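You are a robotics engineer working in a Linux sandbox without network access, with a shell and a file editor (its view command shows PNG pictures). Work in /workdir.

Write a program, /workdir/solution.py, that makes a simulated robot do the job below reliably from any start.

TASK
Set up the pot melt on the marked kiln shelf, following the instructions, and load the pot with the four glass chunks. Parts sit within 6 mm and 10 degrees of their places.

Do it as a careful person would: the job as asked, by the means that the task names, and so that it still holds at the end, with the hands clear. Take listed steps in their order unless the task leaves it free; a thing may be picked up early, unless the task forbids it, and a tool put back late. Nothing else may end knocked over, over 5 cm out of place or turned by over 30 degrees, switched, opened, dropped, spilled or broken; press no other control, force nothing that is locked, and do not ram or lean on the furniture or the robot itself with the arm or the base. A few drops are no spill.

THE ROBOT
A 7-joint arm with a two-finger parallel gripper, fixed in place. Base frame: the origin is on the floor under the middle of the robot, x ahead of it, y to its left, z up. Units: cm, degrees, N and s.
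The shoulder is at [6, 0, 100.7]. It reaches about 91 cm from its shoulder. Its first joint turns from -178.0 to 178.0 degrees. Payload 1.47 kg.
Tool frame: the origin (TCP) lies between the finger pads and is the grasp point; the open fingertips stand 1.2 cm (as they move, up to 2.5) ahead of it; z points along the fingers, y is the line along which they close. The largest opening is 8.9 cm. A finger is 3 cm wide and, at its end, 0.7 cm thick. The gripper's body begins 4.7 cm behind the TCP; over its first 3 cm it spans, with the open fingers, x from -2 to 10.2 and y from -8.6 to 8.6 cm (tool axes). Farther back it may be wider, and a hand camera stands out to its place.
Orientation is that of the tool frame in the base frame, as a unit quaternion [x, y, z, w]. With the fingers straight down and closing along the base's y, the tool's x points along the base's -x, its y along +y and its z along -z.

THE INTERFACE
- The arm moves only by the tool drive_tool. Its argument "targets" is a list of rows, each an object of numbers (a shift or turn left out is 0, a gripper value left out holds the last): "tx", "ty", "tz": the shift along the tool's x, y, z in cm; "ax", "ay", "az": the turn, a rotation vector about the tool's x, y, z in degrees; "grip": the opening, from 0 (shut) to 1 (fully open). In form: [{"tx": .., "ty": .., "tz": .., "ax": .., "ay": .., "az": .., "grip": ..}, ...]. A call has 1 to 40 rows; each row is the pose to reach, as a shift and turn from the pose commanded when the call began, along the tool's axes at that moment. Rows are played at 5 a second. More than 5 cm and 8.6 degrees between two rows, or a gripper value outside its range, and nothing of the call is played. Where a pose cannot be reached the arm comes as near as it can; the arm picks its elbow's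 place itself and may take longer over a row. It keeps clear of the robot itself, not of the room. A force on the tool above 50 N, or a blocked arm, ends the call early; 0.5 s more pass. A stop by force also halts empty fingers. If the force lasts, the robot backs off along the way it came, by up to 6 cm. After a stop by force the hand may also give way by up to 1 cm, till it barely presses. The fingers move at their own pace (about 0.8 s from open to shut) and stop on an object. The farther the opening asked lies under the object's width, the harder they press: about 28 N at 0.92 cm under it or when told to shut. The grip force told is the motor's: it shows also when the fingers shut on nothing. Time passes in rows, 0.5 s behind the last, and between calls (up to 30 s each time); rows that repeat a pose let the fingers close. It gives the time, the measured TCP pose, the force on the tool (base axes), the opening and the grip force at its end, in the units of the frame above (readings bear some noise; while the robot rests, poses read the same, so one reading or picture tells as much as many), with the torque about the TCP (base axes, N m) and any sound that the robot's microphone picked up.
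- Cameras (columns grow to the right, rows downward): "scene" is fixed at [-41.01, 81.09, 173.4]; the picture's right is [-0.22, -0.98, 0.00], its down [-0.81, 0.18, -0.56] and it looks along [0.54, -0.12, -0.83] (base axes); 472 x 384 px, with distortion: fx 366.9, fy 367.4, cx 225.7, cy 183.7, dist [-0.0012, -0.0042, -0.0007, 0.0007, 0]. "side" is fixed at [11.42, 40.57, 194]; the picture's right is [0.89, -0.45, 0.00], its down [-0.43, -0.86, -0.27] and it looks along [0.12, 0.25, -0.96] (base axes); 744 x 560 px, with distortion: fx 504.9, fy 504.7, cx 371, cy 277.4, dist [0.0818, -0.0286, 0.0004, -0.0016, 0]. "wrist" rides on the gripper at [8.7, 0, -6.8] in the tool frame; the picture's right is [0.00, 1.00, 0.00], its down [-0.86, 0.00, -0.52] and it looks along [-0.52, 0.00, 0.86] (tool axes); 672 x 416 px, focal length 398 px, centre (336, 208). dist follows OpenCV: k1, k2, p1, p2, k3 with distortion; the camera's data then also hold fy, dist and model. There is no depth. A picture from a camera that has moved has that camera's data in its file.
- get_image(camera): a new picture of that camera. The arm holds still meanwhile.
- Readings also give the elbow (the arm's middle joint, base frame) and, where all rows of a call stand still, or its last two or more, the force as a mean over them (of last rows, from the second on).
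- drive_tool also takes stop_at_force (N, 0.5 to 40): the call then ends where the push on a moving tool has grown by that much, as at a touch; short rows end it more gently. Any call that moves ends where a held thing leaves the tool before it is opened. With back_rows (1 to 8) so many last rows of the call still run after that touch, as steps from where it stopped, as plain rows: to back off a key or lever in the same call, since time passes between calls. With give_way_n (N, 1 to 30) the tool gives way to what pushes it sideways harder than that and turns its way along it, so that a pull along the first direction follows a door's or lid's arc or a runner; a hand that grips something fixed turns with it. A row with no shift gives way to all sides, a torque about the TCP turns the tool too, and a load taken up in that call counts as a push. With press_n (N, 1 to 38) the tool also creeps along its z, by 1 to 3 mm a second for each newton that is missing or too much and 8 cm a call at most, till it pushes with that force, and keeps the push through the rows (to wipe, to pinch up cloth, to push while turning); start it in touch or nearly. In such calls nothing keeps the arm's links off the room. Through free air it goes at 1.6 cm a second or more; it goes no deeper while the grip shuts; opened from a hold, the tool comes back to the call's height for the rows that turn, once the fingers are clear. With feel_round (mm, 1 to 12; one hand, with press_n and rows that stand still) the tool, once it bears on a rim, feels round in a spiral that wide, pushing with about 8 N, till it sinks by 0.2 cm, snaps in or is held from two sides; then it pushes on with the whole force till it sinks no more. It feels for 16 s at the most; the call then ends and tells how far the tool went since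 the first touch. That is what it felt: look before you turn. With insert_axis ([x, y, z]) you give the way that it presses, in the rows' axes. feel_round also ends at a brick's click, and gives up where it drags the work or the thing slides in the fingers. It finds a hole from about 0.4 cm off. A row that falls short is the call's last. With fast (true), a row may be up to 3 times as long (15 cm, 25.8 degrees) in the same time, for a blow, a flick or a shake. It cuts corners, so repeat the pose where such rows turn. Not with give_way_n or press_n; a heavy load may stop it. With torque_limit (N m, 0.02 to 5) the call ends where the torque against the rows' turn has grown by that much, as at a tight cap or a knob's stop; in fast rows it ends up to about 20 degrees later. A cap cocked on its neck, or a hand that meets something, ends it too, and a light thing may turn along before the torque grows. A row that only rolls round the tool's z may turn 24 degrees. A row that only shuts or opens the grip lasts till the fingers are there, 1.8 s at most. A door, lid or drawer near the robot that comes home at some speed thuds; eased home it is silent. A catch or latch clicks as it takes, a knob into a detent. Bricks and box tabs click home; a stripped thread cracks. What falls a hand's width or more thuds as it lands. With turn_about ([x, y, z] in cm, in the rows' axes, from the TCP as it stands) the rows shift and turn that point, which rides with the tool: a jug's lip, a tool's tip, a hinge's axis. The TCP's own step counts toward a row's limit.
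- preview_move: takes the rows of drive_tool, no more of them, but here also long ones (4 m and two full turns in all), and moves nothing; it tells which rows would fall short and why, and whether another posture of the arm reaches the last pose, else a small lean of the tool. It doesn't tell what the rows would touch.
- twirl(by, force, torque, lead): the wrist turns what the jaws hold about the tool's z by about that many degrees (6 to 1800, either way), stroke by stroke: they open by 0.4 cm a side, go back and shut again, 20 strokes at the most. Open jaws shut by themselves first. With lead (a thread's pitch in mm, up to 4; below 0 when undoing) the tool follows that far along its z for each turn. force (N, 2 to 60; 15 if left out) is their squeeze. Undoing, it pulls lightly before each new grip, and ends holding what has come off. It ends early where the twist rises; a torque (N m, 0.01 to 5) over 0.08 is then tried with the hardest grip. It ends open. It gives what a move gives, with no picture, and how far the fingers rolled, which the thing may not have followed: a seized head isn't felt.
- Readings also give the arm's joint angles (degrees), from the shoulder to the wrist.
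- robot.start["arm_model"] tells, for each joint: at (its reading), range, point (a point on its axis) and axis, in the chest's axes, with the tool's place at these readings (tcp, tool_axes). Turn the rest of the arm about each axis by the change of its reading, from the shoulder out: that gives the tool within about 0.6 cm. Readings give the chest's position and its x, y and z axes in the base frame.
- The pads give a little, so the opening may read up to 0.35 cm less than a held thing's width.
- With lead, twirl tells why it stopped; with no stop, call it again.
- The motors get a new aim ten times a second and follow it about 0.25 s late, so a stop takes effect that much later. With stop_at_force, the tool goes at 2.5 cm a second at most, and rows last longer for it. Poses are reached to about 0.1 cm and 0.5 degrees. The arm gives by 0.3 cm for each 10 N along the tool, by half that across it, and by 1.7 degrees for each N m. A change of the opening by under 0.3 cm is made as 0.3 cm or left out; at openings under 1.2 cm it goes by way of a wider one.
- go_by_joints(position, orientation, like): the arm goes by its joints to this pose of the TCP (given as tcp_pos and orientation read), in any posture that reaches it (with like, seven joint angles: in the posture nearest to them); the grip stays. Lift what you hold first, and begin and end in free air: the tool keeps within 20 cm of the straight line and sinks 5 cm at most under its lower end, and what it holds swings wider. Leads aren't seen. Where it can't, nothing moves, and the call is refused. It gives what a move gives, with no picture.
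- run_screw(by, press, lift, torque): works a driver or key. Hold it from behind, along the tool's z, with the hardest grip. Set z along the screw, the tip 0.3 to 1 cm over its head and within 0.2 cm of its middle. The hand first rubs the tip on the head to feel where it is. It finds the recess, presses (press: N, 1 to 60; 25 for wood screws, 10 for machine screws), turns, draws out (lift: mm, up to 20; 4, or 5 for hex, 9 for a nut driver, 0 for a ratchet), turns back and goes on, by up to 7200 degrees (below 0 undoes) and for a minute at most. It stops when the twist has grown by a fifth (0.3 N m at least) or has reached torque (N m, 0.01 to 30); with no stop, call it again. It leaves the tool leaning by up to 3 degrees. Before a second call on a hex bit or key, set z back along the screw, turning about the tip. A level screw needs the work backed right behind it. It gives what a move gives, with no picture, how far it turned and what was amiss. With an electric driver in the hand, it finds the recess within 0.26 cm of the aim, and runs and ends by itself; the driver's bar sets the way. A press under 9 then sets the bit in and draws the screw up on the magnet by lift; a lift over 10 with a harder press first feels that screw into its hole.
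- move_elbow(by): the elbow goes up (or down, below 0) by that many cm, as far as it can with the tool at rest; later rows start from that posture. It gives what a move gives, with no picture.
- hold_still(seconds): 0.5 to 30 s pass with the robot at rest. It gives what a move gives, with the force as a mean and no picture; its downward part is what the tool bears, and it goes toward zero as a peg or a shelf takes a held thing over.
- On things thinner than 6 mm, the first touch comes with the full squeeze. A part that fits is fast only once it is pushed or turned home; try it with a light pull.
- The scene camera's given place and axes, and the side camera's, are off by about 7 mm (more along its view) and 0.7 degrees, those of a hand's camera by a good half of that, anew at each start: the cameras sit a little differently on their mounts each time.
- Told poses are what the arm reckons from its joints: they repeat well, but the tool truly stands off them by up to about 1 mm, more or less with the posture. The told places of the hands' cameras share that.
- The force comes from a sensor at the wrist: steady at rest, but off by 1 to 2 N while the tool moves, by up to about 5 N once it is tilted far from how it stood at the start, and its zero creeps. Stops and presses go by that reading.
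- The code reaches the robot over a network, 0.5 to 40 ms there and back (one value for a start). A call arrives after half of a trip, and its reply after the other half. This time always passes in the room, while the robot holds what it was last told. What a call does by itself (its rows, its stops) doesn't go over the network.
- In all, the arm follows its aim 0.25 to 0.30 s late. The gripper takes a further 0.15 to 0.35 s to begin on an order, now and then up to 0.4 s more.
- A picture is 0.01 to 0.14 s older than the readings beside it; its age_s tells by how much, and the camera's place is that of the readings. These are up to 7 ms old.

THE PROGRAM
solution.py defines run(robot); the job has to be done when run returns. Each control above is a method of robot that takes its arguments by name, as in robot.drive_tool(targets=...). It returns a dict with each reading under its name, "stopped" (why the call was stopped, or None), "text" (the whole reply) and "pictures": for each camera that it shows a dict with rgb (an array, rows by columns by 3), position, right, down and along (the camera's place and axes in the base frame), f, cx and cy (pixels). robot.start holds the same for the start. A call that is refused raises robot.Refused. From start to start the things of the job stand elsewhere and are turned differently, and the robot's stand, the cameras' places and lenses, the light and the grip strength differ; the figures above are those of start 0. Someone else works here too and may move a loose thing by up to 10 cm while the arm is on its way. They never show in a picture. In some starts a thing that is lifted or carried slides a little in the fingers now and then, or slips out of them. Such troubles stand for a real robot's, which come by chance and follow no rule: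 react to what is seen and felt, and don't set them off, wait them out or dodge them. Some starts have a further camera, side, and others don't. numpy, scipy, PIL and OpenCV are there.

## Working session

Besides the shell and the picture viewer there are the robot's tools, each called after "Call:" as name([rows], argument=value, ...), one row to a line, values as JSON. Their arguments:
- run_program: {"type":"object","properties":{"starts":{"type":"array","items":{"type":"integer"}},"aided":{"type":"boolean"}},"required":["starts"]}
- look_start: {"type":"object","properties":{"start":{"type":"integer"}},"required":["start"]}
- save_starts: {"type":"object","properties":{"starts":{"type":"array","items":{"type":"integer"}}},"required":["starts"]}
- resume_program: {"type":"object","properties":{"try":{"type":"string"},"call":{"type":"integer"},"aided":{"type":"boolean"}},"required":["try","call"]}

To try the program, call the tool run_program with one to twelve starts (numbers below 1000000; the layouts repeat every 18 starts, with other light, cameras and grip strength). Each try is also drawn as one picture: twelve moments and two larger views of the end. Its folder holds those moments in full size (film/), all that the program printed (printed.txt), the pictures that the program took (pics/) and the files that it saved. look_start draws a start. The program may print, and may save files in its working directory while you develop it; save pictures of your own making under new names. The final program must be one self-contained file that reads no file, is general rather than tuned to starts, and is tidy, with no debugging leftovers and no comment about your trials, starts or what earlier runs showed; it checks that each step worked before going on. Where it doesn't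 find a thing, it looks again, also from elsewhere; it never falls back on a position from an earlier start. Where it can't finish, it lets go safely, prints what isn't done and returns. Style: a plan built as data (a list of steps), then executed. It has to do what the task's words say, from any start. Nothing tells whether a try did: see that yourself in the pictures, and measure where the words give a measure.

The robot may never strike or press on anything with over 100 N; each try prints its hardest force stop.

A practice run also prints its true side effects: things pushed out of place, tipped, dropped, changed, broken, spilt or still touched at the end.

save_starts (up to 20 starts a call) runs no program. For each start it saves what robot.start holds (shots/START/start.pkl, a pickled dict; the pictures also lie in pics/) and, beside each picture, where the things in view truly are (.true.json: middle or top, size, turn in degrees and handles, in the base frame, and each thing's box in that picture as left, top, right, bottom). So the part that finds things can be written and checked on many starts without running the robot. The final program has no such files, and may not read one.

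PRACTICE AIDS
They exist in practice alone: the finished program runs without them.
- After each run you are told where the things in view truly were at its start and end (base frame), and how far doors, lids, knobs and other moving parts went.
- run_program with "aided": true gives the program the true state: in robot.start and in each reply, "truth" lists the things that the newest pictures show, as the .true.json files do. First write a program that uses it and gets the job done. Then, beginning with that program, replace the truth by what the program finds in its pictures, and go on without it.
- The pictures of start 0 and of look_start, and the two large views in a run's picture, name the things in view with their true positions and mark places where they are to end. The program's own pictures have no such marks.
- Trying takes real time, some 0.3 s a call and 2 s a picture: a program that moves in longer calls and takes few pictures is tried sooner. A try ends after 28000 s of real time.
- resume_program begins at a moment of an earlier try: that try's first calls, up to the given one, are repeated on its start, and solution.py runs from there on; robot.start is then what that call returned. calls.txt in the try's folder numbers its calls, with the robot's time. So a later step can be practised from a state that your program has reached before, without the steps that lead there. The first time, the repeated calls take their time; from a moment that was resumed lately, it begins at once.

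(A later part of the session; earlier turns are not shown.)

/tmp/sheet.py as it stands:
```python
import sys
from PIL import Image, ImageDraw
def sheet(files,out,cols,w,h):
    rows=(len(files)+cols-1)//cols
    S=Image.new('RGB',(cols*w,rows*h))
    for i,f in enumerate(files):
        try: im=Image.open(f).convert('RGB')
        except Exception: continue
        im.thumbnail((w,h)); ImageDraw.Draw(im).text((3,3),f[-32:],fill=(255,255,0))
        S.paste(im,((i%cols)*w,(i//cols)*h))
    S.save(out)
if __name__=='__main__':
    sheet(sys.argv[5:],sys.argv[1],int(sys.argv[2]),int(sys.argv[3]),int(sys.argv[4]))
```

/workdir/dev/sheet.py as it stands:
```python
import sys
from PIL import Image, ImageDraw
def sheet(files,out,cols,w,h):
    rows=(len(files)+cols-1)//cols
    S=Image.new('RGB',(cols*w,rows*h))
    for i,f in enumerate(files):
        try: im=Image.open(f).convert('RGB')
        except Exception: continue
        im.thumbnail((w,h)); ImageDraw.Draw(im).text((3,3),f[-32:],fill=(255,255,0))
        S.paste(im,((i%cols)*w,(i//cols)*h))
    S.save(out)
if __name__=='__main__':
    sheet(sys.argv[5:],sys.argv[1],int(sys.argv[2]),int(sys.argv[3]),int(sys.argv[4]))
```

```bash
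cd /workdir; python3 -c "
import pickle,json,glob,os
import numpy as np
for i in range(18):
    s=pickle.load(open(f'shots/{i}/start.pkl','rb'))
    T={}
    for f in glob.glob(f'shots/{i}/pics/*.true.json'):
        for t in json.load(open(f))['things']:
            if 'foot_top_z' not in t: print('   ??',t); continue
            T[(t['name'],tuple(t['centre']))]=t
    print('==',i,s['tcp_pos'],s['joint angles'],'chest',s['chest position'][2],[(c,p['f']) for c,p in s['pictures'].items()], len(T))
    print('   '+' | '.join('%s %.0f,%.0f y%.0f'%(t['name'].replace(' glass chunk','').replace('notched kiln ','').replace('marked kiln ','').replace('ceramic ','').replace('clay melt ','').replace('steel ',''),*t['centre'][:2],t['yaw']) for t in sorted(T.values(),key=lambda t:t['name'])))
    print('   ',set(t['foot_top_z'][0] for t in T.values()),' '.join(str(x[1]) for x in sorted(set((t['name'][:9],tuple(t['size'])) for t in T.values()))))
"
```

```text
== 0 [40.47, 13.32, 103.23] [75.1, -31.3, -43.3, 126.3, -21.1, 78.3, -139.1] chest 100.71 [('scene', 366.9), ('wrist', 397.7), ('side', 504.9)] 13
   blue 58,23 y-47 | bar 57,38 y45 | bar 61,35 y58 | pot 69,28 y-47 | green 51,24 y-12 | shelf 50,49 y-38 | post 31,65 y-35 | post 16,56 y-67 | post 38,65 y-69 | post 24,75 y-34 | ring 28,53 y-41 | white 61,11 y-52 | yellow 46,31 y27
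    {68.5} (2.3, 2.2, 2.0) (18.0, 1.2, 1.2) (10.0, 9.8, 5.7) (2.2, 2.2, 2.1) (19.0, 19.0, 1.4) (2.6, 2.6, 5.0) (10.5, 10.5, 2.2) (2.2, 2.3, 1.9) (2.2, 2.2, 1.9)
   ?? {'name': 'program dial', 'centre': [7.0, 73.9, 87.8], 'handles': [[6.6, 73.5, 87.8]], 'moves': 'turns', 'axis': [0.71, 0.71, 0.0], 'pivot': [7.4, 74.3, 87.8], 'now': 0.0, 'shut_open': [0.0, 240.0]}
   ?? {'name': 'program dial', 'centre': [7.0, 73.9, 87.8], 'handles': [[6.6, 73.5, 87.8]], 'moves': 'turns', 'axis': [0.71, 0.71, 0.0], 'pivot': [7.4, 74.3, 87.8], 'now': 0.0, 'shut_open': [0.0, 240.0], 'box': [393, 378, 399, 387]}
   ?? {'name': 'program dial', 'centre': [7.0, 73.9, 87.8], 'handles': [[6.6, 73.5, 87.8]], 'moves': 'turns', 'axis': [0.71, 0.71, 0.0], 'pivot': [7.4, 74.3, 87.8], 'now': 0.0, 'shut_open': [0.0, 240.0], 'box': [160, 76, 166, 83]}
== 1 [15.22, 32.41, 102.35] [73.8, -27.7, 0.3, 133.8, 0.1, 73.9, -106.0] chest 100.69 [('scene', 354.8), ('wrist', 397.7), ('side', 331.3)] 13
   blue 72,5 y-31 | bar 48,18 y-63 | bar 68,26 y39 | pot 78,14 y-77 | green 66,16 y-15 | shelf 56,34 y-41 | post 32,56 y-11 | post 39,48 y-22 | post 28,47 y-64 | post 23,43 y-50 | ring 32,37 y26 | white 65,0 y-12 | yellow 60,12 y-133
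    {68.5} (2.3, 2.2, 2.0) (18.0, 1.2, 1.2) (10.0, 9.8, 5.7) (2.2, 2.2, 2.1) (19.0, 19.0, 1.4) (2.6, 2.6, 5.0) (10.5, 10.5, 2.2) (2.2, 2.3, 1.9) (2.2, 2.2, 1.9)
== 2 [47.25, 24.93, 97.46] [22.0, 2.1, 9.3, 113.3, -0.4, 64.6, -148.6] chest 100.71 [('scene', 385.9), ('wrist', 397.7), ('side', 629.3)] 13
   blue 51,24 y-69 | bar 62,39 y49 | bar 63,33 y51 | pot 70,20 y51 | green 66,29 y-25 | shelf 47,48 y-60 | post 35,59 y-76 | post 18,56 y-19 | post 27,63 y-59 | post 26,57 y-54 | ring 9,77 y39 | white 61,16 y-64 | yellow 43,30 y-16
    {68.5} (2.3, 2.2, 2.0) (18.0, 1.2, 1.2) (10.0, 9.8, 5.7) (2.2, 2.2, 2.1) (19.0, 19.0, 1.4) (2.6, 2.6, 5.0) (10.5, 10.5, 2.2) (2.2, 2.3, 1.9) (2.2, 2.2, 1.9)
== 3 [37.67, 21.17, 94.01] [49.9, -15.9, -15.3, 137.4, -4.9, 57.9, -142.1] chest 100.69 [('scene', 343.0), ('wrist', 397.7), ('side', 651.7)] 13
   blue 62,24 y-74 | bar 60,38 y-138 | bar 60,32 y52 | pot 76,32 y-45 | green 66,28 y-73 | shelf 52,50 y-42 | post 22,62 y-20 | post 15,70 y-64 | post 32,72 y-57 | post 35,67 y-33 | ring 31,55 y15 | white 67,21 y-63 | yellow 73,22 y120
    {68.5} (2.3, 2.2, 2.0) (18.0, 1.2, 1.2) (10.0, 9.8, 5.7) (2.2, 2.2, 2.1) (19.0, 19.0, 1.4) (2.6, 2.6, 5.0) (10.5, 10.5, 2.2) (2.2, 2.3, 1.9) (2.2, 2.2, 1.9)
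== 4 [53.36, -2.72, 93.69] [73.0, 54.2, -98.5, 114.7, 54.2, 82.2, 137.9] chest 100.69 [('scene', 465.2), ('wrist', 397.7), ('side', 571.2)] 13
   blue 50,0 y-41 | bar 55,18 y39 | bar 60,14 y49 | pot 69,8 y-37 | green 57,6 y-41 | shelf 38,23 y-128 | post 12,40 y-45 | post 8,48 y-40 | post 21,53 y-38 | post 30,52 y-81 | ring 26,37 y48 | white 52,5 y-28 | yellow 44,8 y-34
    {68.5} (2.3, 2.2, 2.0) (18.0, 1.2, 1.2) (10.0, 9.8, 5.7) (2.2, 2.2, 2.1) (19.0, 19.0, 1.4) (2.6, 2.6, 5.0) (10.5, 10.5, 2.2) (2.2, 2.3, 1.9) (2.2, 2.2, 1.9)
== 5 [46.4, 26.42, 95.52] [21.0, 3.2, 12.5, 115.3, -0.9, 61.6, -146.1] chest 100.7 [('scene', 295.4), ('wrist', 397.7), ('side', 524.3)] 14
   blue 56,18 y-92 | bar 58,35 y40 | bar 62,33 y45 | pot 70,29 y-115 | glass kiln plug 46,67 y-45 | green 54,23 y-51 | shelf 50,46 y-46 | post 16,57 y-29 | post 13,70 y-46 | post 26,66 y-41 | post 24,71 y-48 | ring 29,54 y176 | white 65,17 y-39 | yellow 47,28 y15
    {68.5, 77.5} (2.3, 2.2, 2.0) (18.0, 1.2, 1.2) (10.0, 9.8, 5.7) (3.6, 4.0, 4.3) (2.2, 2.2, 2.1) (19.0, 19.0, 1.4) (2.6, 2.6, 5.0) (10.5, 10.5, 2.2) (2.2, 2.3, 1.9) (2.2, 2.2, 1.9)
   ?? {'name': 'glass kiln cord', 'centre': [22.8, 69.2, 69.7], 'corners': [[38.1, 58.7, 73.0], [2.4, 82.4, 71.5], [2.4, 82.4, 71.5], [37.8, 58.1, 70.2]], 'top_z': 76.5, 'box': [494, 20, 672, 212]}
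   ?? {'name': 'glass kiln cord', 'centre': [22.8, 69.2, 69.7], 'corners': [[38.1, 58.7, 73.0], [2.4, 82.4, 71.5], [2.4, 82.4, 71.5], [37.8, 58.1, 70.2]], 'top_z': 76.5, 'box': [251, 214, 381, 243]}
   ?? {'name': 'glass kiln cord', 'centre': [22.8, 69.2, 69.7], 'corners': [[38.1, 58.7, 73.0], [2.4, 82.4, 71.5], [2.4, 82.4, 71.5], [37.8, 58.1, 70.2]], 'top_z': 76.5, 'box': [150, 128, 249, 185]}
== 6 [26.32, 39.43, 102.17] [62.1, -6.6, 0.6, 115.2, 0.1, 71.5, -117.4] chest 100.7 [('scene', 494.3), ('wrist', 397.7), ('side', 397.9)] 14
   blue 57,12 y-45 | bar 50,31 y46 | bar 55,29 y37 | pot 63,22 y-127 | glass kiln plug 39,60 y-45 | green 53,16 y-5 | shelf 38,37 y141 | post 10,50 y-75 | post 14,67 y-72 | post 15,55 y-15 | post 7,55 y-68 | ring 26,51 y-51 | white 47,14 y-53 | yellow 41,20 y-41
    {68.5, 77.5} (2.3, 2.2, 2.0) (18.0, 1.2, 1.2) (10.0, 9.8, 5.7) (3.6, 4.0, 4.3) (2.2, 2.2, 2.1) (19.0, 19.0, 1.4) (2.6, 2.6, 5.0) (10.5, 10.5, 2.2) (2.2, 2.3, 1.9) (2.2, 2.2, 1.9)
== 7 [46.27, 1.5, 97.3] [87.3, -48.3, -66.8, 126.0, -43.8, 81.1, -141.5] chest 100.7 [('scene', 332.9), ('wrist', 397.7), ('side', 482.9)] 13
   blue 57,11 y-76 | bar 60,29 y40 | bar 63,24 y47 | pot 73,21 y-54 | green 63,16 y-46 | shelf 51,40 y-39 | post 18,50 y-22 | post 14,64 y-21 | post 28,57 y-60 | post 25,66 y-69 | ring 28,45 y-38 | white 63,9 y-28 | yellow 45,20 y30
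    {68.5} (2.3, 2.2, 2.0) (18.0, 1.2, 1.2) (10.0, 9.8, 5.7) (2.2, 2.2, 2.1) (19.0, 19.0, 1.4) (2.6, 2.6, 5.0) (10.5, 10.5, 2.2) (2.2, 2.3, 1.9) (2.2, 2.2, 1.9)
== 8 [17.15, 44.69, 102.9] [74.6, -3.5, 1.3, 110.7, 0.1, 72.8, -104.1] chest 100.69 [('scene', 386.4), ('wrist', 397.7), ('side', 465.4)] 14
   blue 64,20 y-52 | bar 58,38 y-134 | bar 61,35 y52 | pot 74,28 y-82 | glass kiln plug 46,67 y-45 | green 60,23 y-14 | shelf 48,44 y-47 | post 18,56 y-29 | post 13,59 y-52 | post 20,62 y-15 | post 20,70 y-78 | ring 31,55 y-40 | white 54,21 y-54 | yellow 50,26 y68
    {68.5, 77.5} (2.3, 2.2, 2.0) (18.0, 1.2, 1.2) (10.0, 9.8, 5.7) (3.6, 4.0, 4.3) (2.2, 2.2, 2.1) (19.0, 19.0, 1.4) (2.6, 2.6, 5.0) (10.5, 10.5, 2.2) (2.2, 2.3, 1.9) (2.2, 2.2, 1.9)
== 9 [53.34, -3.3, 94.84] [71.8, 56.0, -100.5, 113.4, 54.9, 85.2, 136.6] chest 100.7 [('scene', 468.3), ('wrist', 397.7), ('side', 537.7)] 13
   blue 52,13 y-32 | bar 55,32 y45 | bar 55,26 y42 | pot 66,24 y31 | green 58,17 y-42 | shelf 48,42 y-46 | post 14,55 y-53 | post 9,58 y-17 | post 32,60 y-13 | post 29,67 y-20 | ring 24,49 y-7 | white 62,14 y-83 | yellow 39,31 y-139
    {68.5} (2.3, 2.2, 2.0) (18.0, 1.2, 1.2) (10.0, 9.8, 5.7) (2.2, 2.2, 2.1) (19.0, 19.0, 1.4) (2.6, 2.6, 5.0) (10.5, 10.5, 2.2) (2.2, 2.3, 1.9) (2.2, 2.2, 1.9)
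== 10 [32.55, 30.63, 94.88] [48.8, -11.0, 0.3, 131.9, 0.1, 59.1, -131.0] chest 100.69 [('scene', 399.1), ('wrist', 397.7), ('side', 401.6)] 15
   blue 46,8 y-59 | bar 44,22 y49 | bar 50,22 y40 | pot 60,18 y-82 | glass kiln plug 35,56 y-45 | green 49,14 y-33 | leaflet 68,48 y-42 | shelf 36,33 y131 | post 6,46 y-38 | post 2,55 y-61 | post 7,52 y-35 | post 20,58 y-77 | ring 19,44 y-35 | white 42,12 y-24 | yellow 36,14 y137
    {68.5, 77.5} (2.3, 2.2, 2.0) (18.0, 1.2, 1.2) (10.0, 9.8, 5.7) (3.6, 4.0, 4.3) (2.2, 2.2, 2.1) (42.0, 19.3, 26.5) (19.0, 19.0, 1.4) (2.6, 2.6, 5.0) (10.5, 10.5, 2.2) (2.2, 2.3, 1.9) (2.2, 2.2, 1.9)
== 11 [5.43, 35.96, 102.94] [90.7, -23.2, 0.2, 129.3, 0.1, 73.8, -89.2] chest 100.69 [('scene', 351.0), ('wrist', 397.7), ('side', 630.3)] 13
   blue 56,25 y-63 | bar 57,35 y-130 | bar 65,36 y45 | pot 75,33 y-19 | green 67,23 y-10 | shelf 52,50 y-45 | post 20,60 y-26 | post 24,63 y-69 | post 29,65 y-41 | post 34,67 y-51 | ring 32,54 y-39 | white 63,20 y-76 | yellow 47,37 y-78
    {68.5} (2.3, 2.2, 2.0) (18.0, 1.2, 1.2) (10.0, 9.8, 5.7) (2.2, 2.2, 2.1) (19.0, 19.0, 1.4) (2.6, 2.6, 5.0) (10.5, 10.5, 2.2) (2.2, 2.3, 1.9) (2.2, 2.2, 1.9)
== 12 [44.76, 11.74, 101.49] [88.2, -31.5, -58.6, 122.2, -27.2, 77.1, -139.6] chest 100.71 [('scene', 313.1), ('wrist', 397.7), ('side', 644.1)] 13
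   blue 62,16 y-61 | bar 55,32 y43 | bar 61,30 y45 | pot 69,21 y35 | green 44,23 y-14 | shelf 45,42 y-40 | post 17,55 y-36 | post 9,62 y-42 | post 22,64 y-47 | post 20,50 y-72 | ring 32,57 y69 | white 57,13 y-21 | yellow 46,17 y-177
    {68.5} (2.3, 2.2, 2.0) (18.0, 1.2, 1.2) (10.0, 9.8, 5.7) (2.2, 2.2, 2.1) (19.0, 19.0, 1.4) (2.6, 2.6, 5.0) (10.5, 10.5, 2.2) (2.2, 2.3, 1.9) (2.2, 2.2, 1.9)
== 13 [44.06, 30.09, 102.46] [34.8, 1.4, 3.5, 105.8, 0.1, 72.9, -141.9] chest 100.7 [('scene', 353.6), ('wrist', 397.7), ('side', 461.2)] 14
   blue 55,19 y-49 | bar 39,34 y-67 | bar 56,30 y51 | pot 72,28 y73 | glass kiln plug 46,67 y-45 | green 64,21 y-18 | shelf 51,46 y-42 | post 27,53 y-45 | post 13,64 y-14 | post 22,52 y-75 | post 22,68 y-23 | ring 36,60 y157 | white 60,15 y-32 | yellow 60,26 y99
    {68.5, 77.5} (2.3, 2.2, 2.0) (18.0, 1.2, 1.2) (10.0, 9.8, 5.7) (3.6, 4.0, 4.3) (2.2, 2.2, 2.1) (19.0, 19.0, 1.4) (2.6, 2.6, 5.0) (10.5, 10.5, 2.2) (2.2, 2.3, 1.9) (2.2, 2.2, 1.9)
== 14 [25.75, 39.29, 93.79] [62.7, -3.8, 0.6, 126.3, 0.1, 57.5, -116.9] chest 100.7 [('scene', 314.1), ('wrist', 397.7), ('side', 665.4)] 14
   blue 63,17 y-67 | bar 64,31 y46 | bar 70,33 y44 | pot 80,29 y-49 | glass kiln plug 53,67 y-45 | green 72,24 y-72 | shelf 57,46 y-57 | post 32,71 y-34 | post 17,60 y-50 | post 37,69 y-82 | post 39,63 y-33 | ring 33,49 y-36 | white 69,13 y-71 | yellow 44,38 y-106
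    {68.5, 77.5} (2.3, 2.2, 2.0) (18.0, 1.2, 1.2) (10.0, 9.8, 5.7) (3.6, 4.0, 4.3) (2.2, 2.2, 2.1) (19.0, 19.0, 1.4) (2.6, 2.6, 5.0) (10.5, 10.5, 2.2) (2.2, 2.3, 1.9) (2.2, 2.2, 1.9)
   ?? {'name': 'glass kiln cord', 'centre': [26.3, 65.6, 69.7], 'corners': [[41.6, 55.2, 73.0], [5.9, 78.9, 71.5], [5.9, 78.9, 71.5], [41.4, 54.6, 70.2]], 'top_z': 76.5, 'box': [481, 0, 657, 198]}
   ?? {'name': 'glass kiln cord', 'centre': [26.3, 65.6, 69.7], 'corners': [[41.6, 55.2, 73.0], [5.9, 78.9, 71.5], [5.9, 78.9, 71.5], [41.4, 54.6, 70.2]], 'top_z': 76.5, 'box': [309, 304, 427, 401]}
   ?? {'name': 'glass kiln cord', 'centre': [26.3, 65.6, 69.7], 'corners': [[41.6, 55.2, 73.0], [5.9, 78.9, 71.5], [5.9, 78.9, 71.5], [41.4, 54.6, 70.2]], 'top_z': 76.5, 'box': [100, 122, 205, 168]}
== 15 [34.14, 40.95, 97.56] [53.4, 4.9, 2.1, 109.8, -0.2, 65.4, -124.4] chest 100.72 [('scene', 365.7), ('wrist', 397.7), ('side', 571.2)] 15
   blue 54,12 y-83 | bar 53,23 y-138 | bar 58,22 y45 | pot 68,18 y97 | glass kiln plug 42,56 y-45 | glass rod 49,80 y-45 | green 57,15 y-38 | shelf 48,38 y-143 | post 21,44 y-77 | post 9,55 y-66 | post 19,39 y-35 | post 16,49 y-19 | ring 30,49 y-56 | white 51,7 y-49 | yellow 32,34 y-115
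    {69.3, 68.5, 77.5} (2.3, 2.2, 2.0) (18.0, 1.2, 1.2) (10.0, 9.8, 5.7) (3.6, 4.0, 4.3) (0.8, 0.8, 33.4) (2.2, 2.2, 2.1) (19.0, 19.0, 1.4) (2.6, 2.6, 5.0) (10.5, 10.5, 2.2) (2.2, 2.3, 1.9) (2.2, 2.2, 1.9)
== 16 [48.3, 7.2, 100.72] [90.7, -31.7, -67.3, 118.6, -29.8, 76.6, -145.6] chest 100.71 [('scene', 387.5), ('wrist', 397.7), ('side', 482.4)] 13
   blue 64,15 y-81 | bar 61,32 y57 | bar 42,24 y-57 | pot 71,21 y-61 | green 52,15 y-40 | shelf 50,41 y-39 | post 19,53 y-66 | post 11,60 y-20 | post 24,59 y-42 | post 28,56 y-39 | ring 26,43 y132 | white 67,12 y-57 | yellow 52,23 y-155
    {68.5} (2.3, 2.2, 2.0) (18.0, 1.2, 1.2) (10.0, 9.8, 5.7) (2.2, 2.2, 2.1) (19.0, 19.0, 1.4) (2.6, 2.6, 5.0) (10.5, 10.5, 2.2) (2.2, 2.3, 1.9) (2.2, 2.2, 1.9)
   ?? {'name': 'glass kiln cord', 'centre': [26.3, 58.6, 69.7], 'corners': [[41.6, 48.1, 73.0], [5.9, 71.8, 71.5], [5.9, 71.8, 71.5], [41.4, 47.5, 70.2]], 'top_z': 76.5, 'box': [461, 54, 672, 274]}
   ?? {'name': 'glass kiln cord', 'centre': [26.3, 58.6, 69.7], 'corners': [[41.6, 48.1, 73.0], [5.9, 71.8, 71.5], [5.9, 71.8, 71.5], [41.4, 47.5, 70.2]], 'top_z': 76.5, 'box': [271, 245, 432, 289]}
   ?? {'name': 'glass kiln cord', 'centre': [26.3, 58.6, 69.7], 'corners': [[41.6, 48.1, 73.0], [5.9, 71.8, 71.5], [5.9, 71.8, 71.5], [41.4, 47.5, 70.2]], 'top_z': 76.5, 'box': [166, 119, 263, 177]}
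== 17 [23.58, 33.46, 99.96] [61.9, -18.8, 0.3, 130.6, 0.1, 68.3, -117.9] chest 100.71 [('scene', 388.9), ('wrist', 397.7), ('side', 633.3)] 14
   blue 55,1 y-57 | bar 54,16 y48 | bar 58,15 y45 | pot 68,12 y-121 | glass kiln plug 42,49 y-45 | green 58,8 y-27 | shelf 42,24 y44 | post 14,41 y-32 | post 8,44 y-78 | post 30,50 y-52 | post 20,51 y-61 | ring 24,36 y-38 | white 62,-0 y-65 | yellow 46,6 y111
    {68.5, 77.5} (2.3, 2.2, 2.0) (18.0, 1.2, 1.2) (10.0, 9.8, 5.7) (3.6, 4.0, 4.3) (2.2, 2.2, 2.1) (19.0, 19.0, 1.4) (2.6, 2.6, 5.0) (10.5, 10.5, 2.2) (2.2, 2.3, 1.9) (2.2, 2.2, 1.9)
```

Call:
look_start(start=10)

```text
time_s: 0.0
tcp_pos: [32.55, 30.63, 94.88]
orientation: [-0.001, 1.0, 0.0, 0.0]
ft_force: [0.0, 0.0, 0.0]
ft_torque: [0.0, 0.0, 0.0]
opening: 8.88
grasp_force: 0.1
joint angles: [48.8, -11.0, 0.3, 131.9, 0.1, 59.1, -131.0]
elbow: [5.7, -0.31, 130.5]
chest position: [0.0, -0.01, 100.69]
chest axes: [[1.0, 0.0004, 0.0], [-0.0004, 1.0, 0.0], [0.0, 0.0, 1.0]]
pictures: runs/002_start10/pics/000_scene.png, runs/002_start10/pics/000_wrist.png, runs/002_start10/pics/000_side.png
```

```bash
cd /workdir; python3 dev/sheet.py /tmp/a.png 3 672 416 $(for i in 1 2 3 5 6 8 10 15 17; do echo shots/$i/pics/000_wrist.png; done)
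```

```text
(no output)
```

View /tmp/a.png

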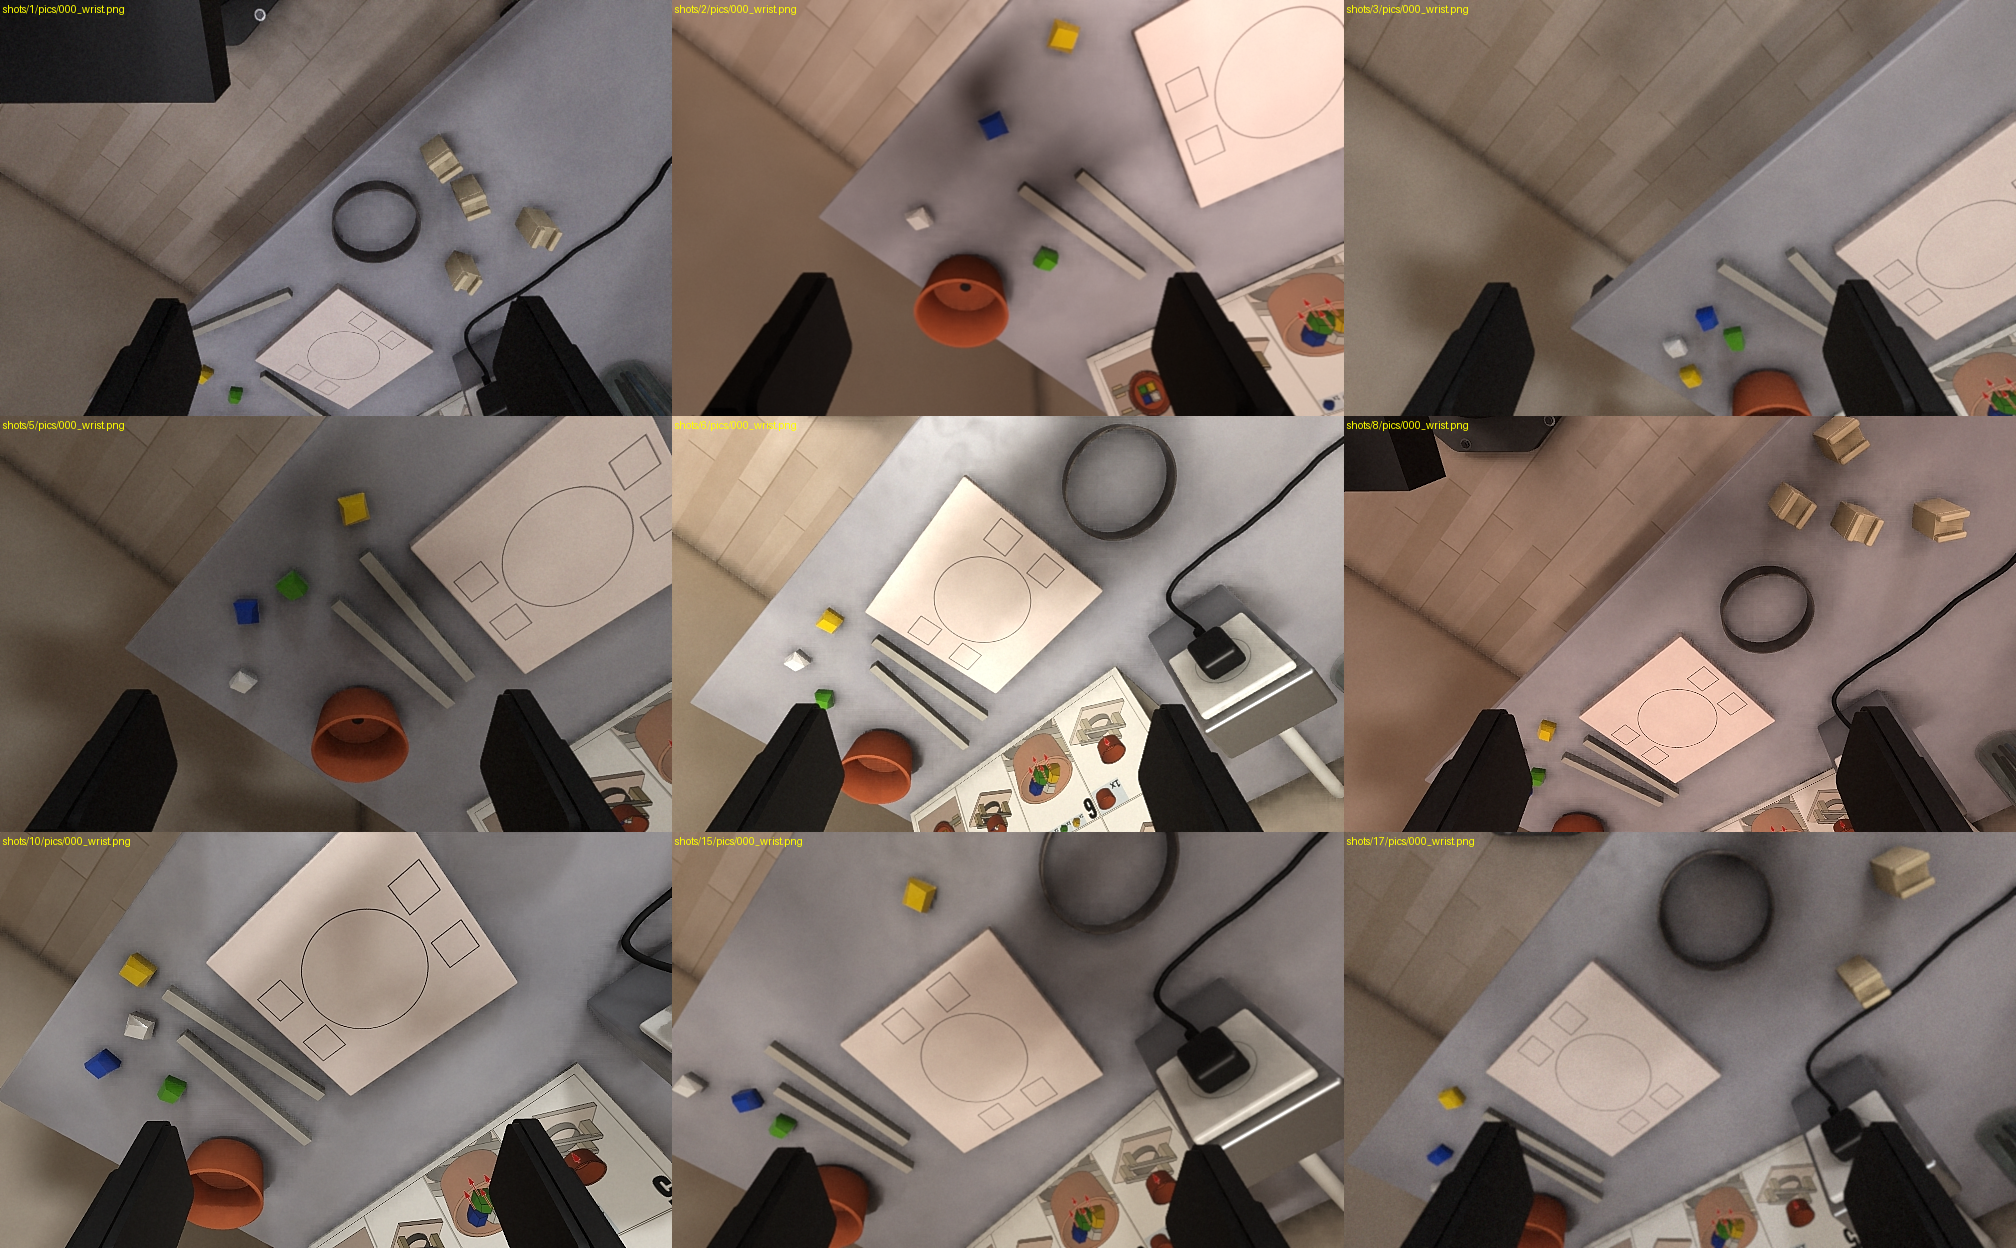

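```bash
cd /workdir; cat > dev/base.py <<'E'
import numpy as np, pickle
from scipy.spatial.transform import Rotation as Rot

def down(yaw, tilt=0.0):
    c, s = np.cos(np.radians(yaw)), np.sin(np.radians(yaw))
    R = np.array([[c, s, 0], [s, -c, 0], [0, 0, -1.0]])
    return R @ Rot.from_euler('y', tilt, degrees=True).as_matrix()

class Arm:
    def __init__(s, robot):
        s.r = robot; s.last = robot.start
        s.p = np.array(s.last['tcp_pos'], float); s.R = Rot.from_quat(s.last['orientation']).as_matrix()
        s.n = 0
    def move(s, p, R, grip=None, step=4.0, hold=1, **kw):
        p = np.array(p, float)
        d = s.R.T @ (p - s.p); w = Rot.from_matrix(s.R.T @ R).as_rotvec(degrees=True)
        n = int(max(1, np.ceil(np.linalg.norm(d) / step), np.ceil(np.linalg.norm(w) / 8)))
        rows = []
        for f in list(np.arange(1, n + 1) / n) + [1.0] * hold:
            r = dict(zip(('tx', 'ty', 'tz', 'ax', 'ay', 'az'), map(float, np.r_[d * f, w * f])))
            if grip is not None: r['grip'] = grip
            rows.append(r)
        s.last = s.r.drive_tool(targets=rows, **kw)
        s.p, s.R = p, R
        if s.last['stopped']:
            s.p = np.array(s.last['tcp_pos'], float); s.R = Rot.from_quat(s.last['orientation']).as_matrix()
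        print('move', np.round(p, 2), '->', s.last['tcp_pos'], 'rot err %.2f' % np.degrees(Rot.from_matrix(R.T @ Rot.from_quat(s.last['orientation']).as_matrix()).magnitude()), s.last['joint angles'], s.last['stopped'], s.last['time_s'], list(s.last.get('pictures', {})))
        return s.last
    def snap(s, name, cam='wrist'):
        r = s.r.get_image(camera=cam)
        pickle.dump(dict(r), open(f'{name}.pkl', 'wb'))
        return r
    def look(s, target, dist, yaw, tilt):
        R = down(yaw, tilt)
        along = R @ np.array([-0.516, 0, 0.8566])
        cam = np.array(target) - along * dist
        return s.move(cam - R @ np.array([8.7, 0, -6.8]), R)
E
cat dev/base.py > solution.py; cat >> solution.py <<'E'

def run(robot):
    a = Arm(robot)
    T = robot.start['truth']
    print(T)
    a.move([32, 30, 100], down(135))
    print(a.last['text']); print([k for k in a.last])
    a.move([32, 30, 100], down(45))
    r = a.snap('s0'); print(r['text']); print([k for k in r])
    a.look([36, 33, 69.9], 28, 45, 31); a.snap('shelf_top')
    a.snap('scene1', 'scene'); a.snap('side1', 'side')
    a.look([36, 33, 69.9], 22, 45, 15); a.snap('shelf_b')
    a.move([25, 35, 95], down(45, 15))
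    a.look([7, 52, 73], 18, 45, 31); a.snap('posts_top')
    a.look([7, 52, 73], 18, 45, 0); a.snap('posts_b')
    a.look([7, 52, 73], 18, -35, 0); a.snap('posts_c')
    a.look([19, 44, 70], 18, -35, 0); a.snap('ring')
    a.move([40, 20, 95], down(-35))
    a.look([60, 18, 73], 20, -35, 0); a.snap('pot')
    a.look([60, 18, 73], 22, -35, 31); a.snap('pot_top')
    a.look([44, 12, 70], 17, -35, 0); a.snap('chunks')
    a.move([45, 15, 100], down(-35))
    a.move([45, 15, 100], down(-125))
    a.look([68, 40, 80], 27, -138, -25); a.snap('card_r')
    a.snap('scene2', 'scene'); a.snap('side2', 'side')
    a.look([56, 51, 80], 27, -138, -25); a.snap('card_l')
E
```

```text
(no output)
```

Call:
run_program(starts=[10], aided=true)

```text
start 10: the program ran to its end; ended at 36 s after 33 calls; force stops 0; side effects: none; picture: runs/003_start10/film.png
truly, at the start (base frame, cm): marked kiln shelf middle [36.4, 33.0, 69.2], turned 131.0 degrees; steel ring middle [19.1, 44.0, 69.6], turned -35.0 degrees; notched kiln post middle [5.5, 46.0, 71.0], turned -38.0 degrees; notched kiln post middle [2.0, 54.7, 71.0], turned -61.0 degrees; notched kiln post middle [7.2, 52.2, 71.0], turned -35.0 degrees; notched kiln post middle [19.7, 57.9, 71.0], turned -77.0 degrees; ceramic bar middle [44.2, 22.3, 69.1], turned 49.0 degrees; ceramic bar middle [49.7, 21.7, 69.1], turned 40.0 degrees; clay melt pot middle [60.4, 17.7, 71.3], turned -82.0 degrees; blue glass chunk middle [45.9, 7.7, 69.5], turned -59.0 degrees; white glass chunk middle [41.7, 12.4, 69.4], turned -24.0 degrees; green glass chunk middle [49.2, 13.7, 69.5], turned -33.0 degrees; yellow glass chunk middle [36.3, 13.6, 69.5], turned 137.0 degrees; glass kiln plug middle [35.3, 56.2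, 79.5], turned -45.0 degrees; leaflet middle [68.4, 47.8, 81.8], turned -42.0 degrees
truly, at the end (base frame, cm): marked kiln shelf middle [36.4, 33.0, 69.2], turned 131.0 degrees; steel ring middle [19.1, 44.0, 69.6], turned -35.0 degrees; notched kiln post middle [5.5, 46.0, 71.0], turned -38.0 degrees; notched kiln post middle [2.0, 54.7, 71.0], turned -61.0 degrees; notched kiln post middle [7.2, 52.2, 71.0], turned -35.0 degrees; notched kiln post middle [19.7, 57.9, 71.0], turned -77.0 degrees; ceramic bar middle [44.2, 22.3, 69.1], turned 49.0 degrees; ceramic bar middle [49.7, 21.7, 69.1], turned 40.0 degrees; clay melt pot middle [60.4, 17.7, 71.3], turned -82.0 degrees; blue glass chunk middle [45.9, 7.7, 69.5], turned -59.0 degrees; white glass chunk middle [41.7, 12.4, 69.4], turned -24.0 degrees; green glass chunk middle [49.2, 13.7, 69.5], turned -33.0 degrees; yellow glass chunk middle [36.3, 13.6, 69.5], turned 137.0 degrees; glass kiln plug middle [35.3, 56.2, 79.5], turned -45.0 degrees; leaflet middle [68.4, 47.8, 81.8], turned -42.0 degrees; glass rod middle [45.5, 79.1, 86.8], turned -45.0 degrees
truly, parts that move: program dial turns from 0 (shut) to 240 (open) degrees: 0 at the start, 0 to 0 on the way, 0 at the end
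4, 0.1, 0.1]
ft_torque: [0.0, 0.08, -0.01]
opening: 8.88
grasp_force: 0.1
joint angles: [43.8, -15.1, 4.7, 127.2, 1.5, 67.9, -87.1]
elbow: [3.78, -1.5, 130.4]
joints allow a turn about the tool's z of: [270.0, -90.0]
chest position: [0.0, -0.01, 100.69]
chest axes: [[1.0, 0.0, 0.0], [0.0, 1.0, 0.0], [0.0, 0.0, 1.0]]
['stopped', 'text', 'time_s', 'tcp_pos', 'orientation', 'ft_force', 'ft_torque', 'opening', 'grasp_force', 'joint angles', 'elbow', "joints allow a turn about the tool's z of", 'chest position', 'chest axes', 'truth', 'pictures']
move [ 32.  30. 100.] -> [32.07, 29.99, 100.0] rot err 0.18 [32.7, -15.5, 14.7, 126.9, 4.3, 68.2, 0.3] None 5.1 []
taken
['stopped', 'text', 'taken', 'truth', 'pictures']
move [33.23 30.23 87.59] -> [33.24, 30.15, 87.61] rot err 0.16 [37.5, -15.7, 14.5, 164.4, 12.3, 0.1, -4.7] None 6.7 []
move [35.61 32.61 82.22] -> [35.67, 32.55, 82.21] rot err 0.20 [23.2, 2.4, 24.0, 147.6, -6.1, 15.1, 7.8] None 7.9 []
move [25. 35. 95.] -> [24.98, 34.92, 94.99] rot err 0.28 [36.3, -25.3, 26.3, 146.7, 9.7, 42.0, 10.5] None 9.7 []
move [ 4.22 49.22 80.69] -> [4.26, 49.25, 80.68] rot err 0.16 [50.4, 20.7, 48.8, 132.4, -77.8, 39.6, 115.5] None 12.6 []
move [ 7.42 52.42 81.62] -> [7.48, 52.43, 81.63] rot err 0.12 [37.0, 36.9, 57.3, 112.8, -39.7, 52.3, 70.1] None 14.2 []
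move [ 7.48 51.66 81.62] -> [7.55, 51.66, 81.6] rot err 0.13 [48.1, 27.7, 43.1, 115.7, -25.8, 46.5, 141.2] None 16.9 []
move [19.48 43.66 78.62] -> [19.55, 43.58, 78.65] rot err 0.12 [29.5, 20.8, 42.7, 130.5, -23.9, 36.5, 125.0] None 18.5 []
move [40. 20. 95.] -> [40.04, 19.91, 95.03] rot err 0.12 [1.1, -14.9, 27.5, 133.6, 7.9, 60.1, 58.9] None 21.1 []
move [61.33 17.07 83.33] -> [61.3, 16.98, 83.27] rot err 0.26 [-2.1, 31.4, 22.5, 99.6, -14.8, 52.0, 61.6] None 23.2 []
move [56.78 20.25 84.69] -> [56.77, 20.16, 84.67] rot err 0.26 [19.2, 18.1, 10.3, 120.0, -52.3, 39.9, 104.5] None 24.8 []
move [44.06 11.96 77.76] -> [44.0, 11.94, 77.81] rot err 0.13 [-1.9, 8.4, 18.7, 143.8, -5.5, 28.5, 56.6] None 26.6 []
move [ 45.  15. 100.] -> [44.93, 14.95, 100.03] rot err 0.06 [-0.3, -11.9, 19.7, 123.3, 4.3, 68.0, 52.4] None 28.6 []
move [ 45.  15. 100.] -> [45.01, 14.93, 99.98] rot err 0.14 [-8.8, -12.6, 27.4, 123.3, 6.4, 68.0, 140.7] None 31.7 []
move [59.35 32.21 92.59] -> [59.34, 32.14, 92.59] rot err 0.26 [2.8, 19.2, 29.0, 111.6, -8.0, 27.3, 173.0] None 33.6 []
move [47.35 43.21 92.59] -> [47.4, 43.14, 92.59] rot err 0.28 [80.0, 15.1, -34.4, 117.8, 13.3, 25.3, 175.8] None 35.6 []
```

```bash
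cd /workdir/runs/003_start10; ls . pics film; head -c 1500 calls.txt; cat pics/*wrist.json | head -c 900
```

```text
.:
calls.txt
card_l.pkl
card_r.pkl
chunks.pkl
film
film.png
pics
posts_b.pkl
posts_c.pkl
posts_top.pkl
pot.pkl
pot_top.pkl
printed.txt
ring.pkl
s0.pkl
scene1.pkl
scene2.pkl
shelf_b.pkl
shelf_top.pkl
side1.pkl
side2.pkl
solution.py

film:
00_0s.png
01_5s.png
02_5s.png
03_7s.png
04_13s.png
05_19s.png
06_19s.png
07_25s.png
08_32s.png
09_34s.png
10_34s.png
11_36s.png

pics:
000_scene.json
000_scene.png
000_side.json
000_side.png
000_wrist.json
000_wrist.png
004_wrist.json
004_wrist.png
006_wrist.json
006_wrist.png
007_scene.json
007_scene.png
008_side.json
008_side.png
010_wrist.json
010_wrist.png
014_wrist.json
014_wrist.png
016_wrist.json
016_wrist.png
018_wrist.json
018_wrist.png
021_wrist.json
021_wrist.png
024_wrist.json
024_wrist.png
027_wrist.json
027_wrist.png
029_wrist.json
029_wrist.png
034_wrist.json
034_wrist.png
035_scene.json
035_scene.png
036_side.json
036_side.png
038_wrist.json
038_wrist.png
1 2.0 s drive_tool
2 5.1 s drive_tool
3 5.2 s get_image
4 6.7 s drive_tool
5 6.7 s get_image
6 6.8 s get_image
7 6.8 s get_image
8 7.9 s drive_tool
9 8.0 s get_image
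10 9.7 s drive_tool
11 12.6 s drive_tool
12 12.6 s get_image
13 14.2 s drive_tool
14 14.2 s get_image
15 16.9 s drive_tool
16 16.9 s get_image
17 18.5 s drive_tool
18 18.5 s get_image
19 21.1 s drive_tool
20 23.2 s drive_tool
21 23.2 s get_image
22 24.8 s drive_tool
23 24.8 s get_image
24 26.6 s drive_tool
25 26.6 s get_image
26 28.6 s drive_tool
27 31.7 s drive_tool
28 33.6 s drive_tool
29 33.7 s get_image
30 33.7 s get_image
31 33.7 s get_image
32 35.6 s drive_tool
33 35.7 s get_image
{"position": [23.88, 30.65, 101.59], "right": [-0.0025, 1.0, -0.0008], "down": [0.8565, 0.0025, 0.5162], "along": [0.5162, 0.0006, -0.8565], "f": 397.7, "cx": 336.0, "cy": 208.0, "age_s": 0.113}{"position": [38.18, 36.18, 106.74], "right": [0.7087, -0.7055, -0.0013], "down": [-0.6023, -0.6059, 0.5198], "along": [-0.3675, -0.3676, -0.8543], "f": 397.7, "cx": 336.0, "cy": 208.0, "age_s": 0.116}{"position": [36.02, 32.99, 97.8], "right": [0.7067, -0.7075, -0.0017], "down": [-0.7075, -0.7067, 0.005], "along": [-0.0047, -0.0023, -1.0], "f": 397.7, "cx": 336.0, "cy": 208.0, "age_s": 0.115}{"position": [40.29, 37.24, 90.97], "right": [0.7058, -0.7084, 0.0008], "down": [-0.6808, -0.6781, 0.2769], "along": [-0.1956, -0.196, -0.9609], "f": 397.7, "cx": 336.0, "cy": 208.0, "age_s": 0.108}{"position": [7.03, 52.08, 90.88], "right": [0.7063, -0.7079, 0.0007], "down": [-0.7079, -0.7063, 0.0027], "alon
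```

View /workdir/runs/003_start10/film.png

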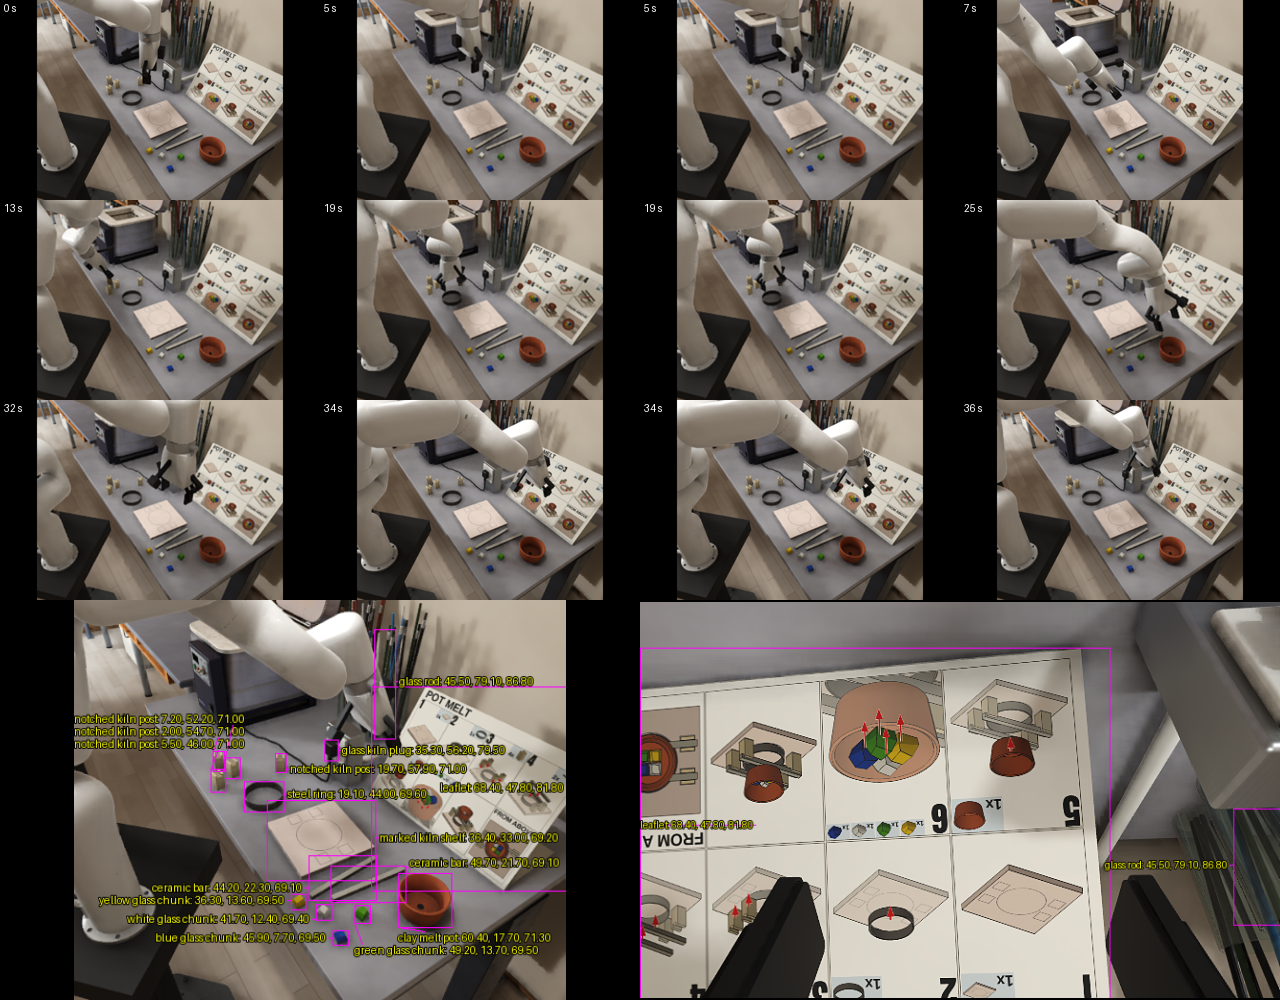

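```bash
cd /workdir/runs/003_start10; python3 -c "
from PIL import Image
a=Image.open('pics/034_wrist.png').rotate(180).resize((1344,832),Image.LANCZOS); b=Image.open('pics/038_wrist.png').rotate(180).resize((1344,832),Image.LANCZOS)
S=Image.new('RGB',(1344,1664)); S.paste(a,(0,0)); S.paste(b,(0,832)); S.save('/tmp/a.png')"
python3 ../../dev/sheet.py /tmp/b.png 3 672 416 pics/0{06,10,14,16,18,21,24,27,29}_wrist.png
```

```text
(no output)
```

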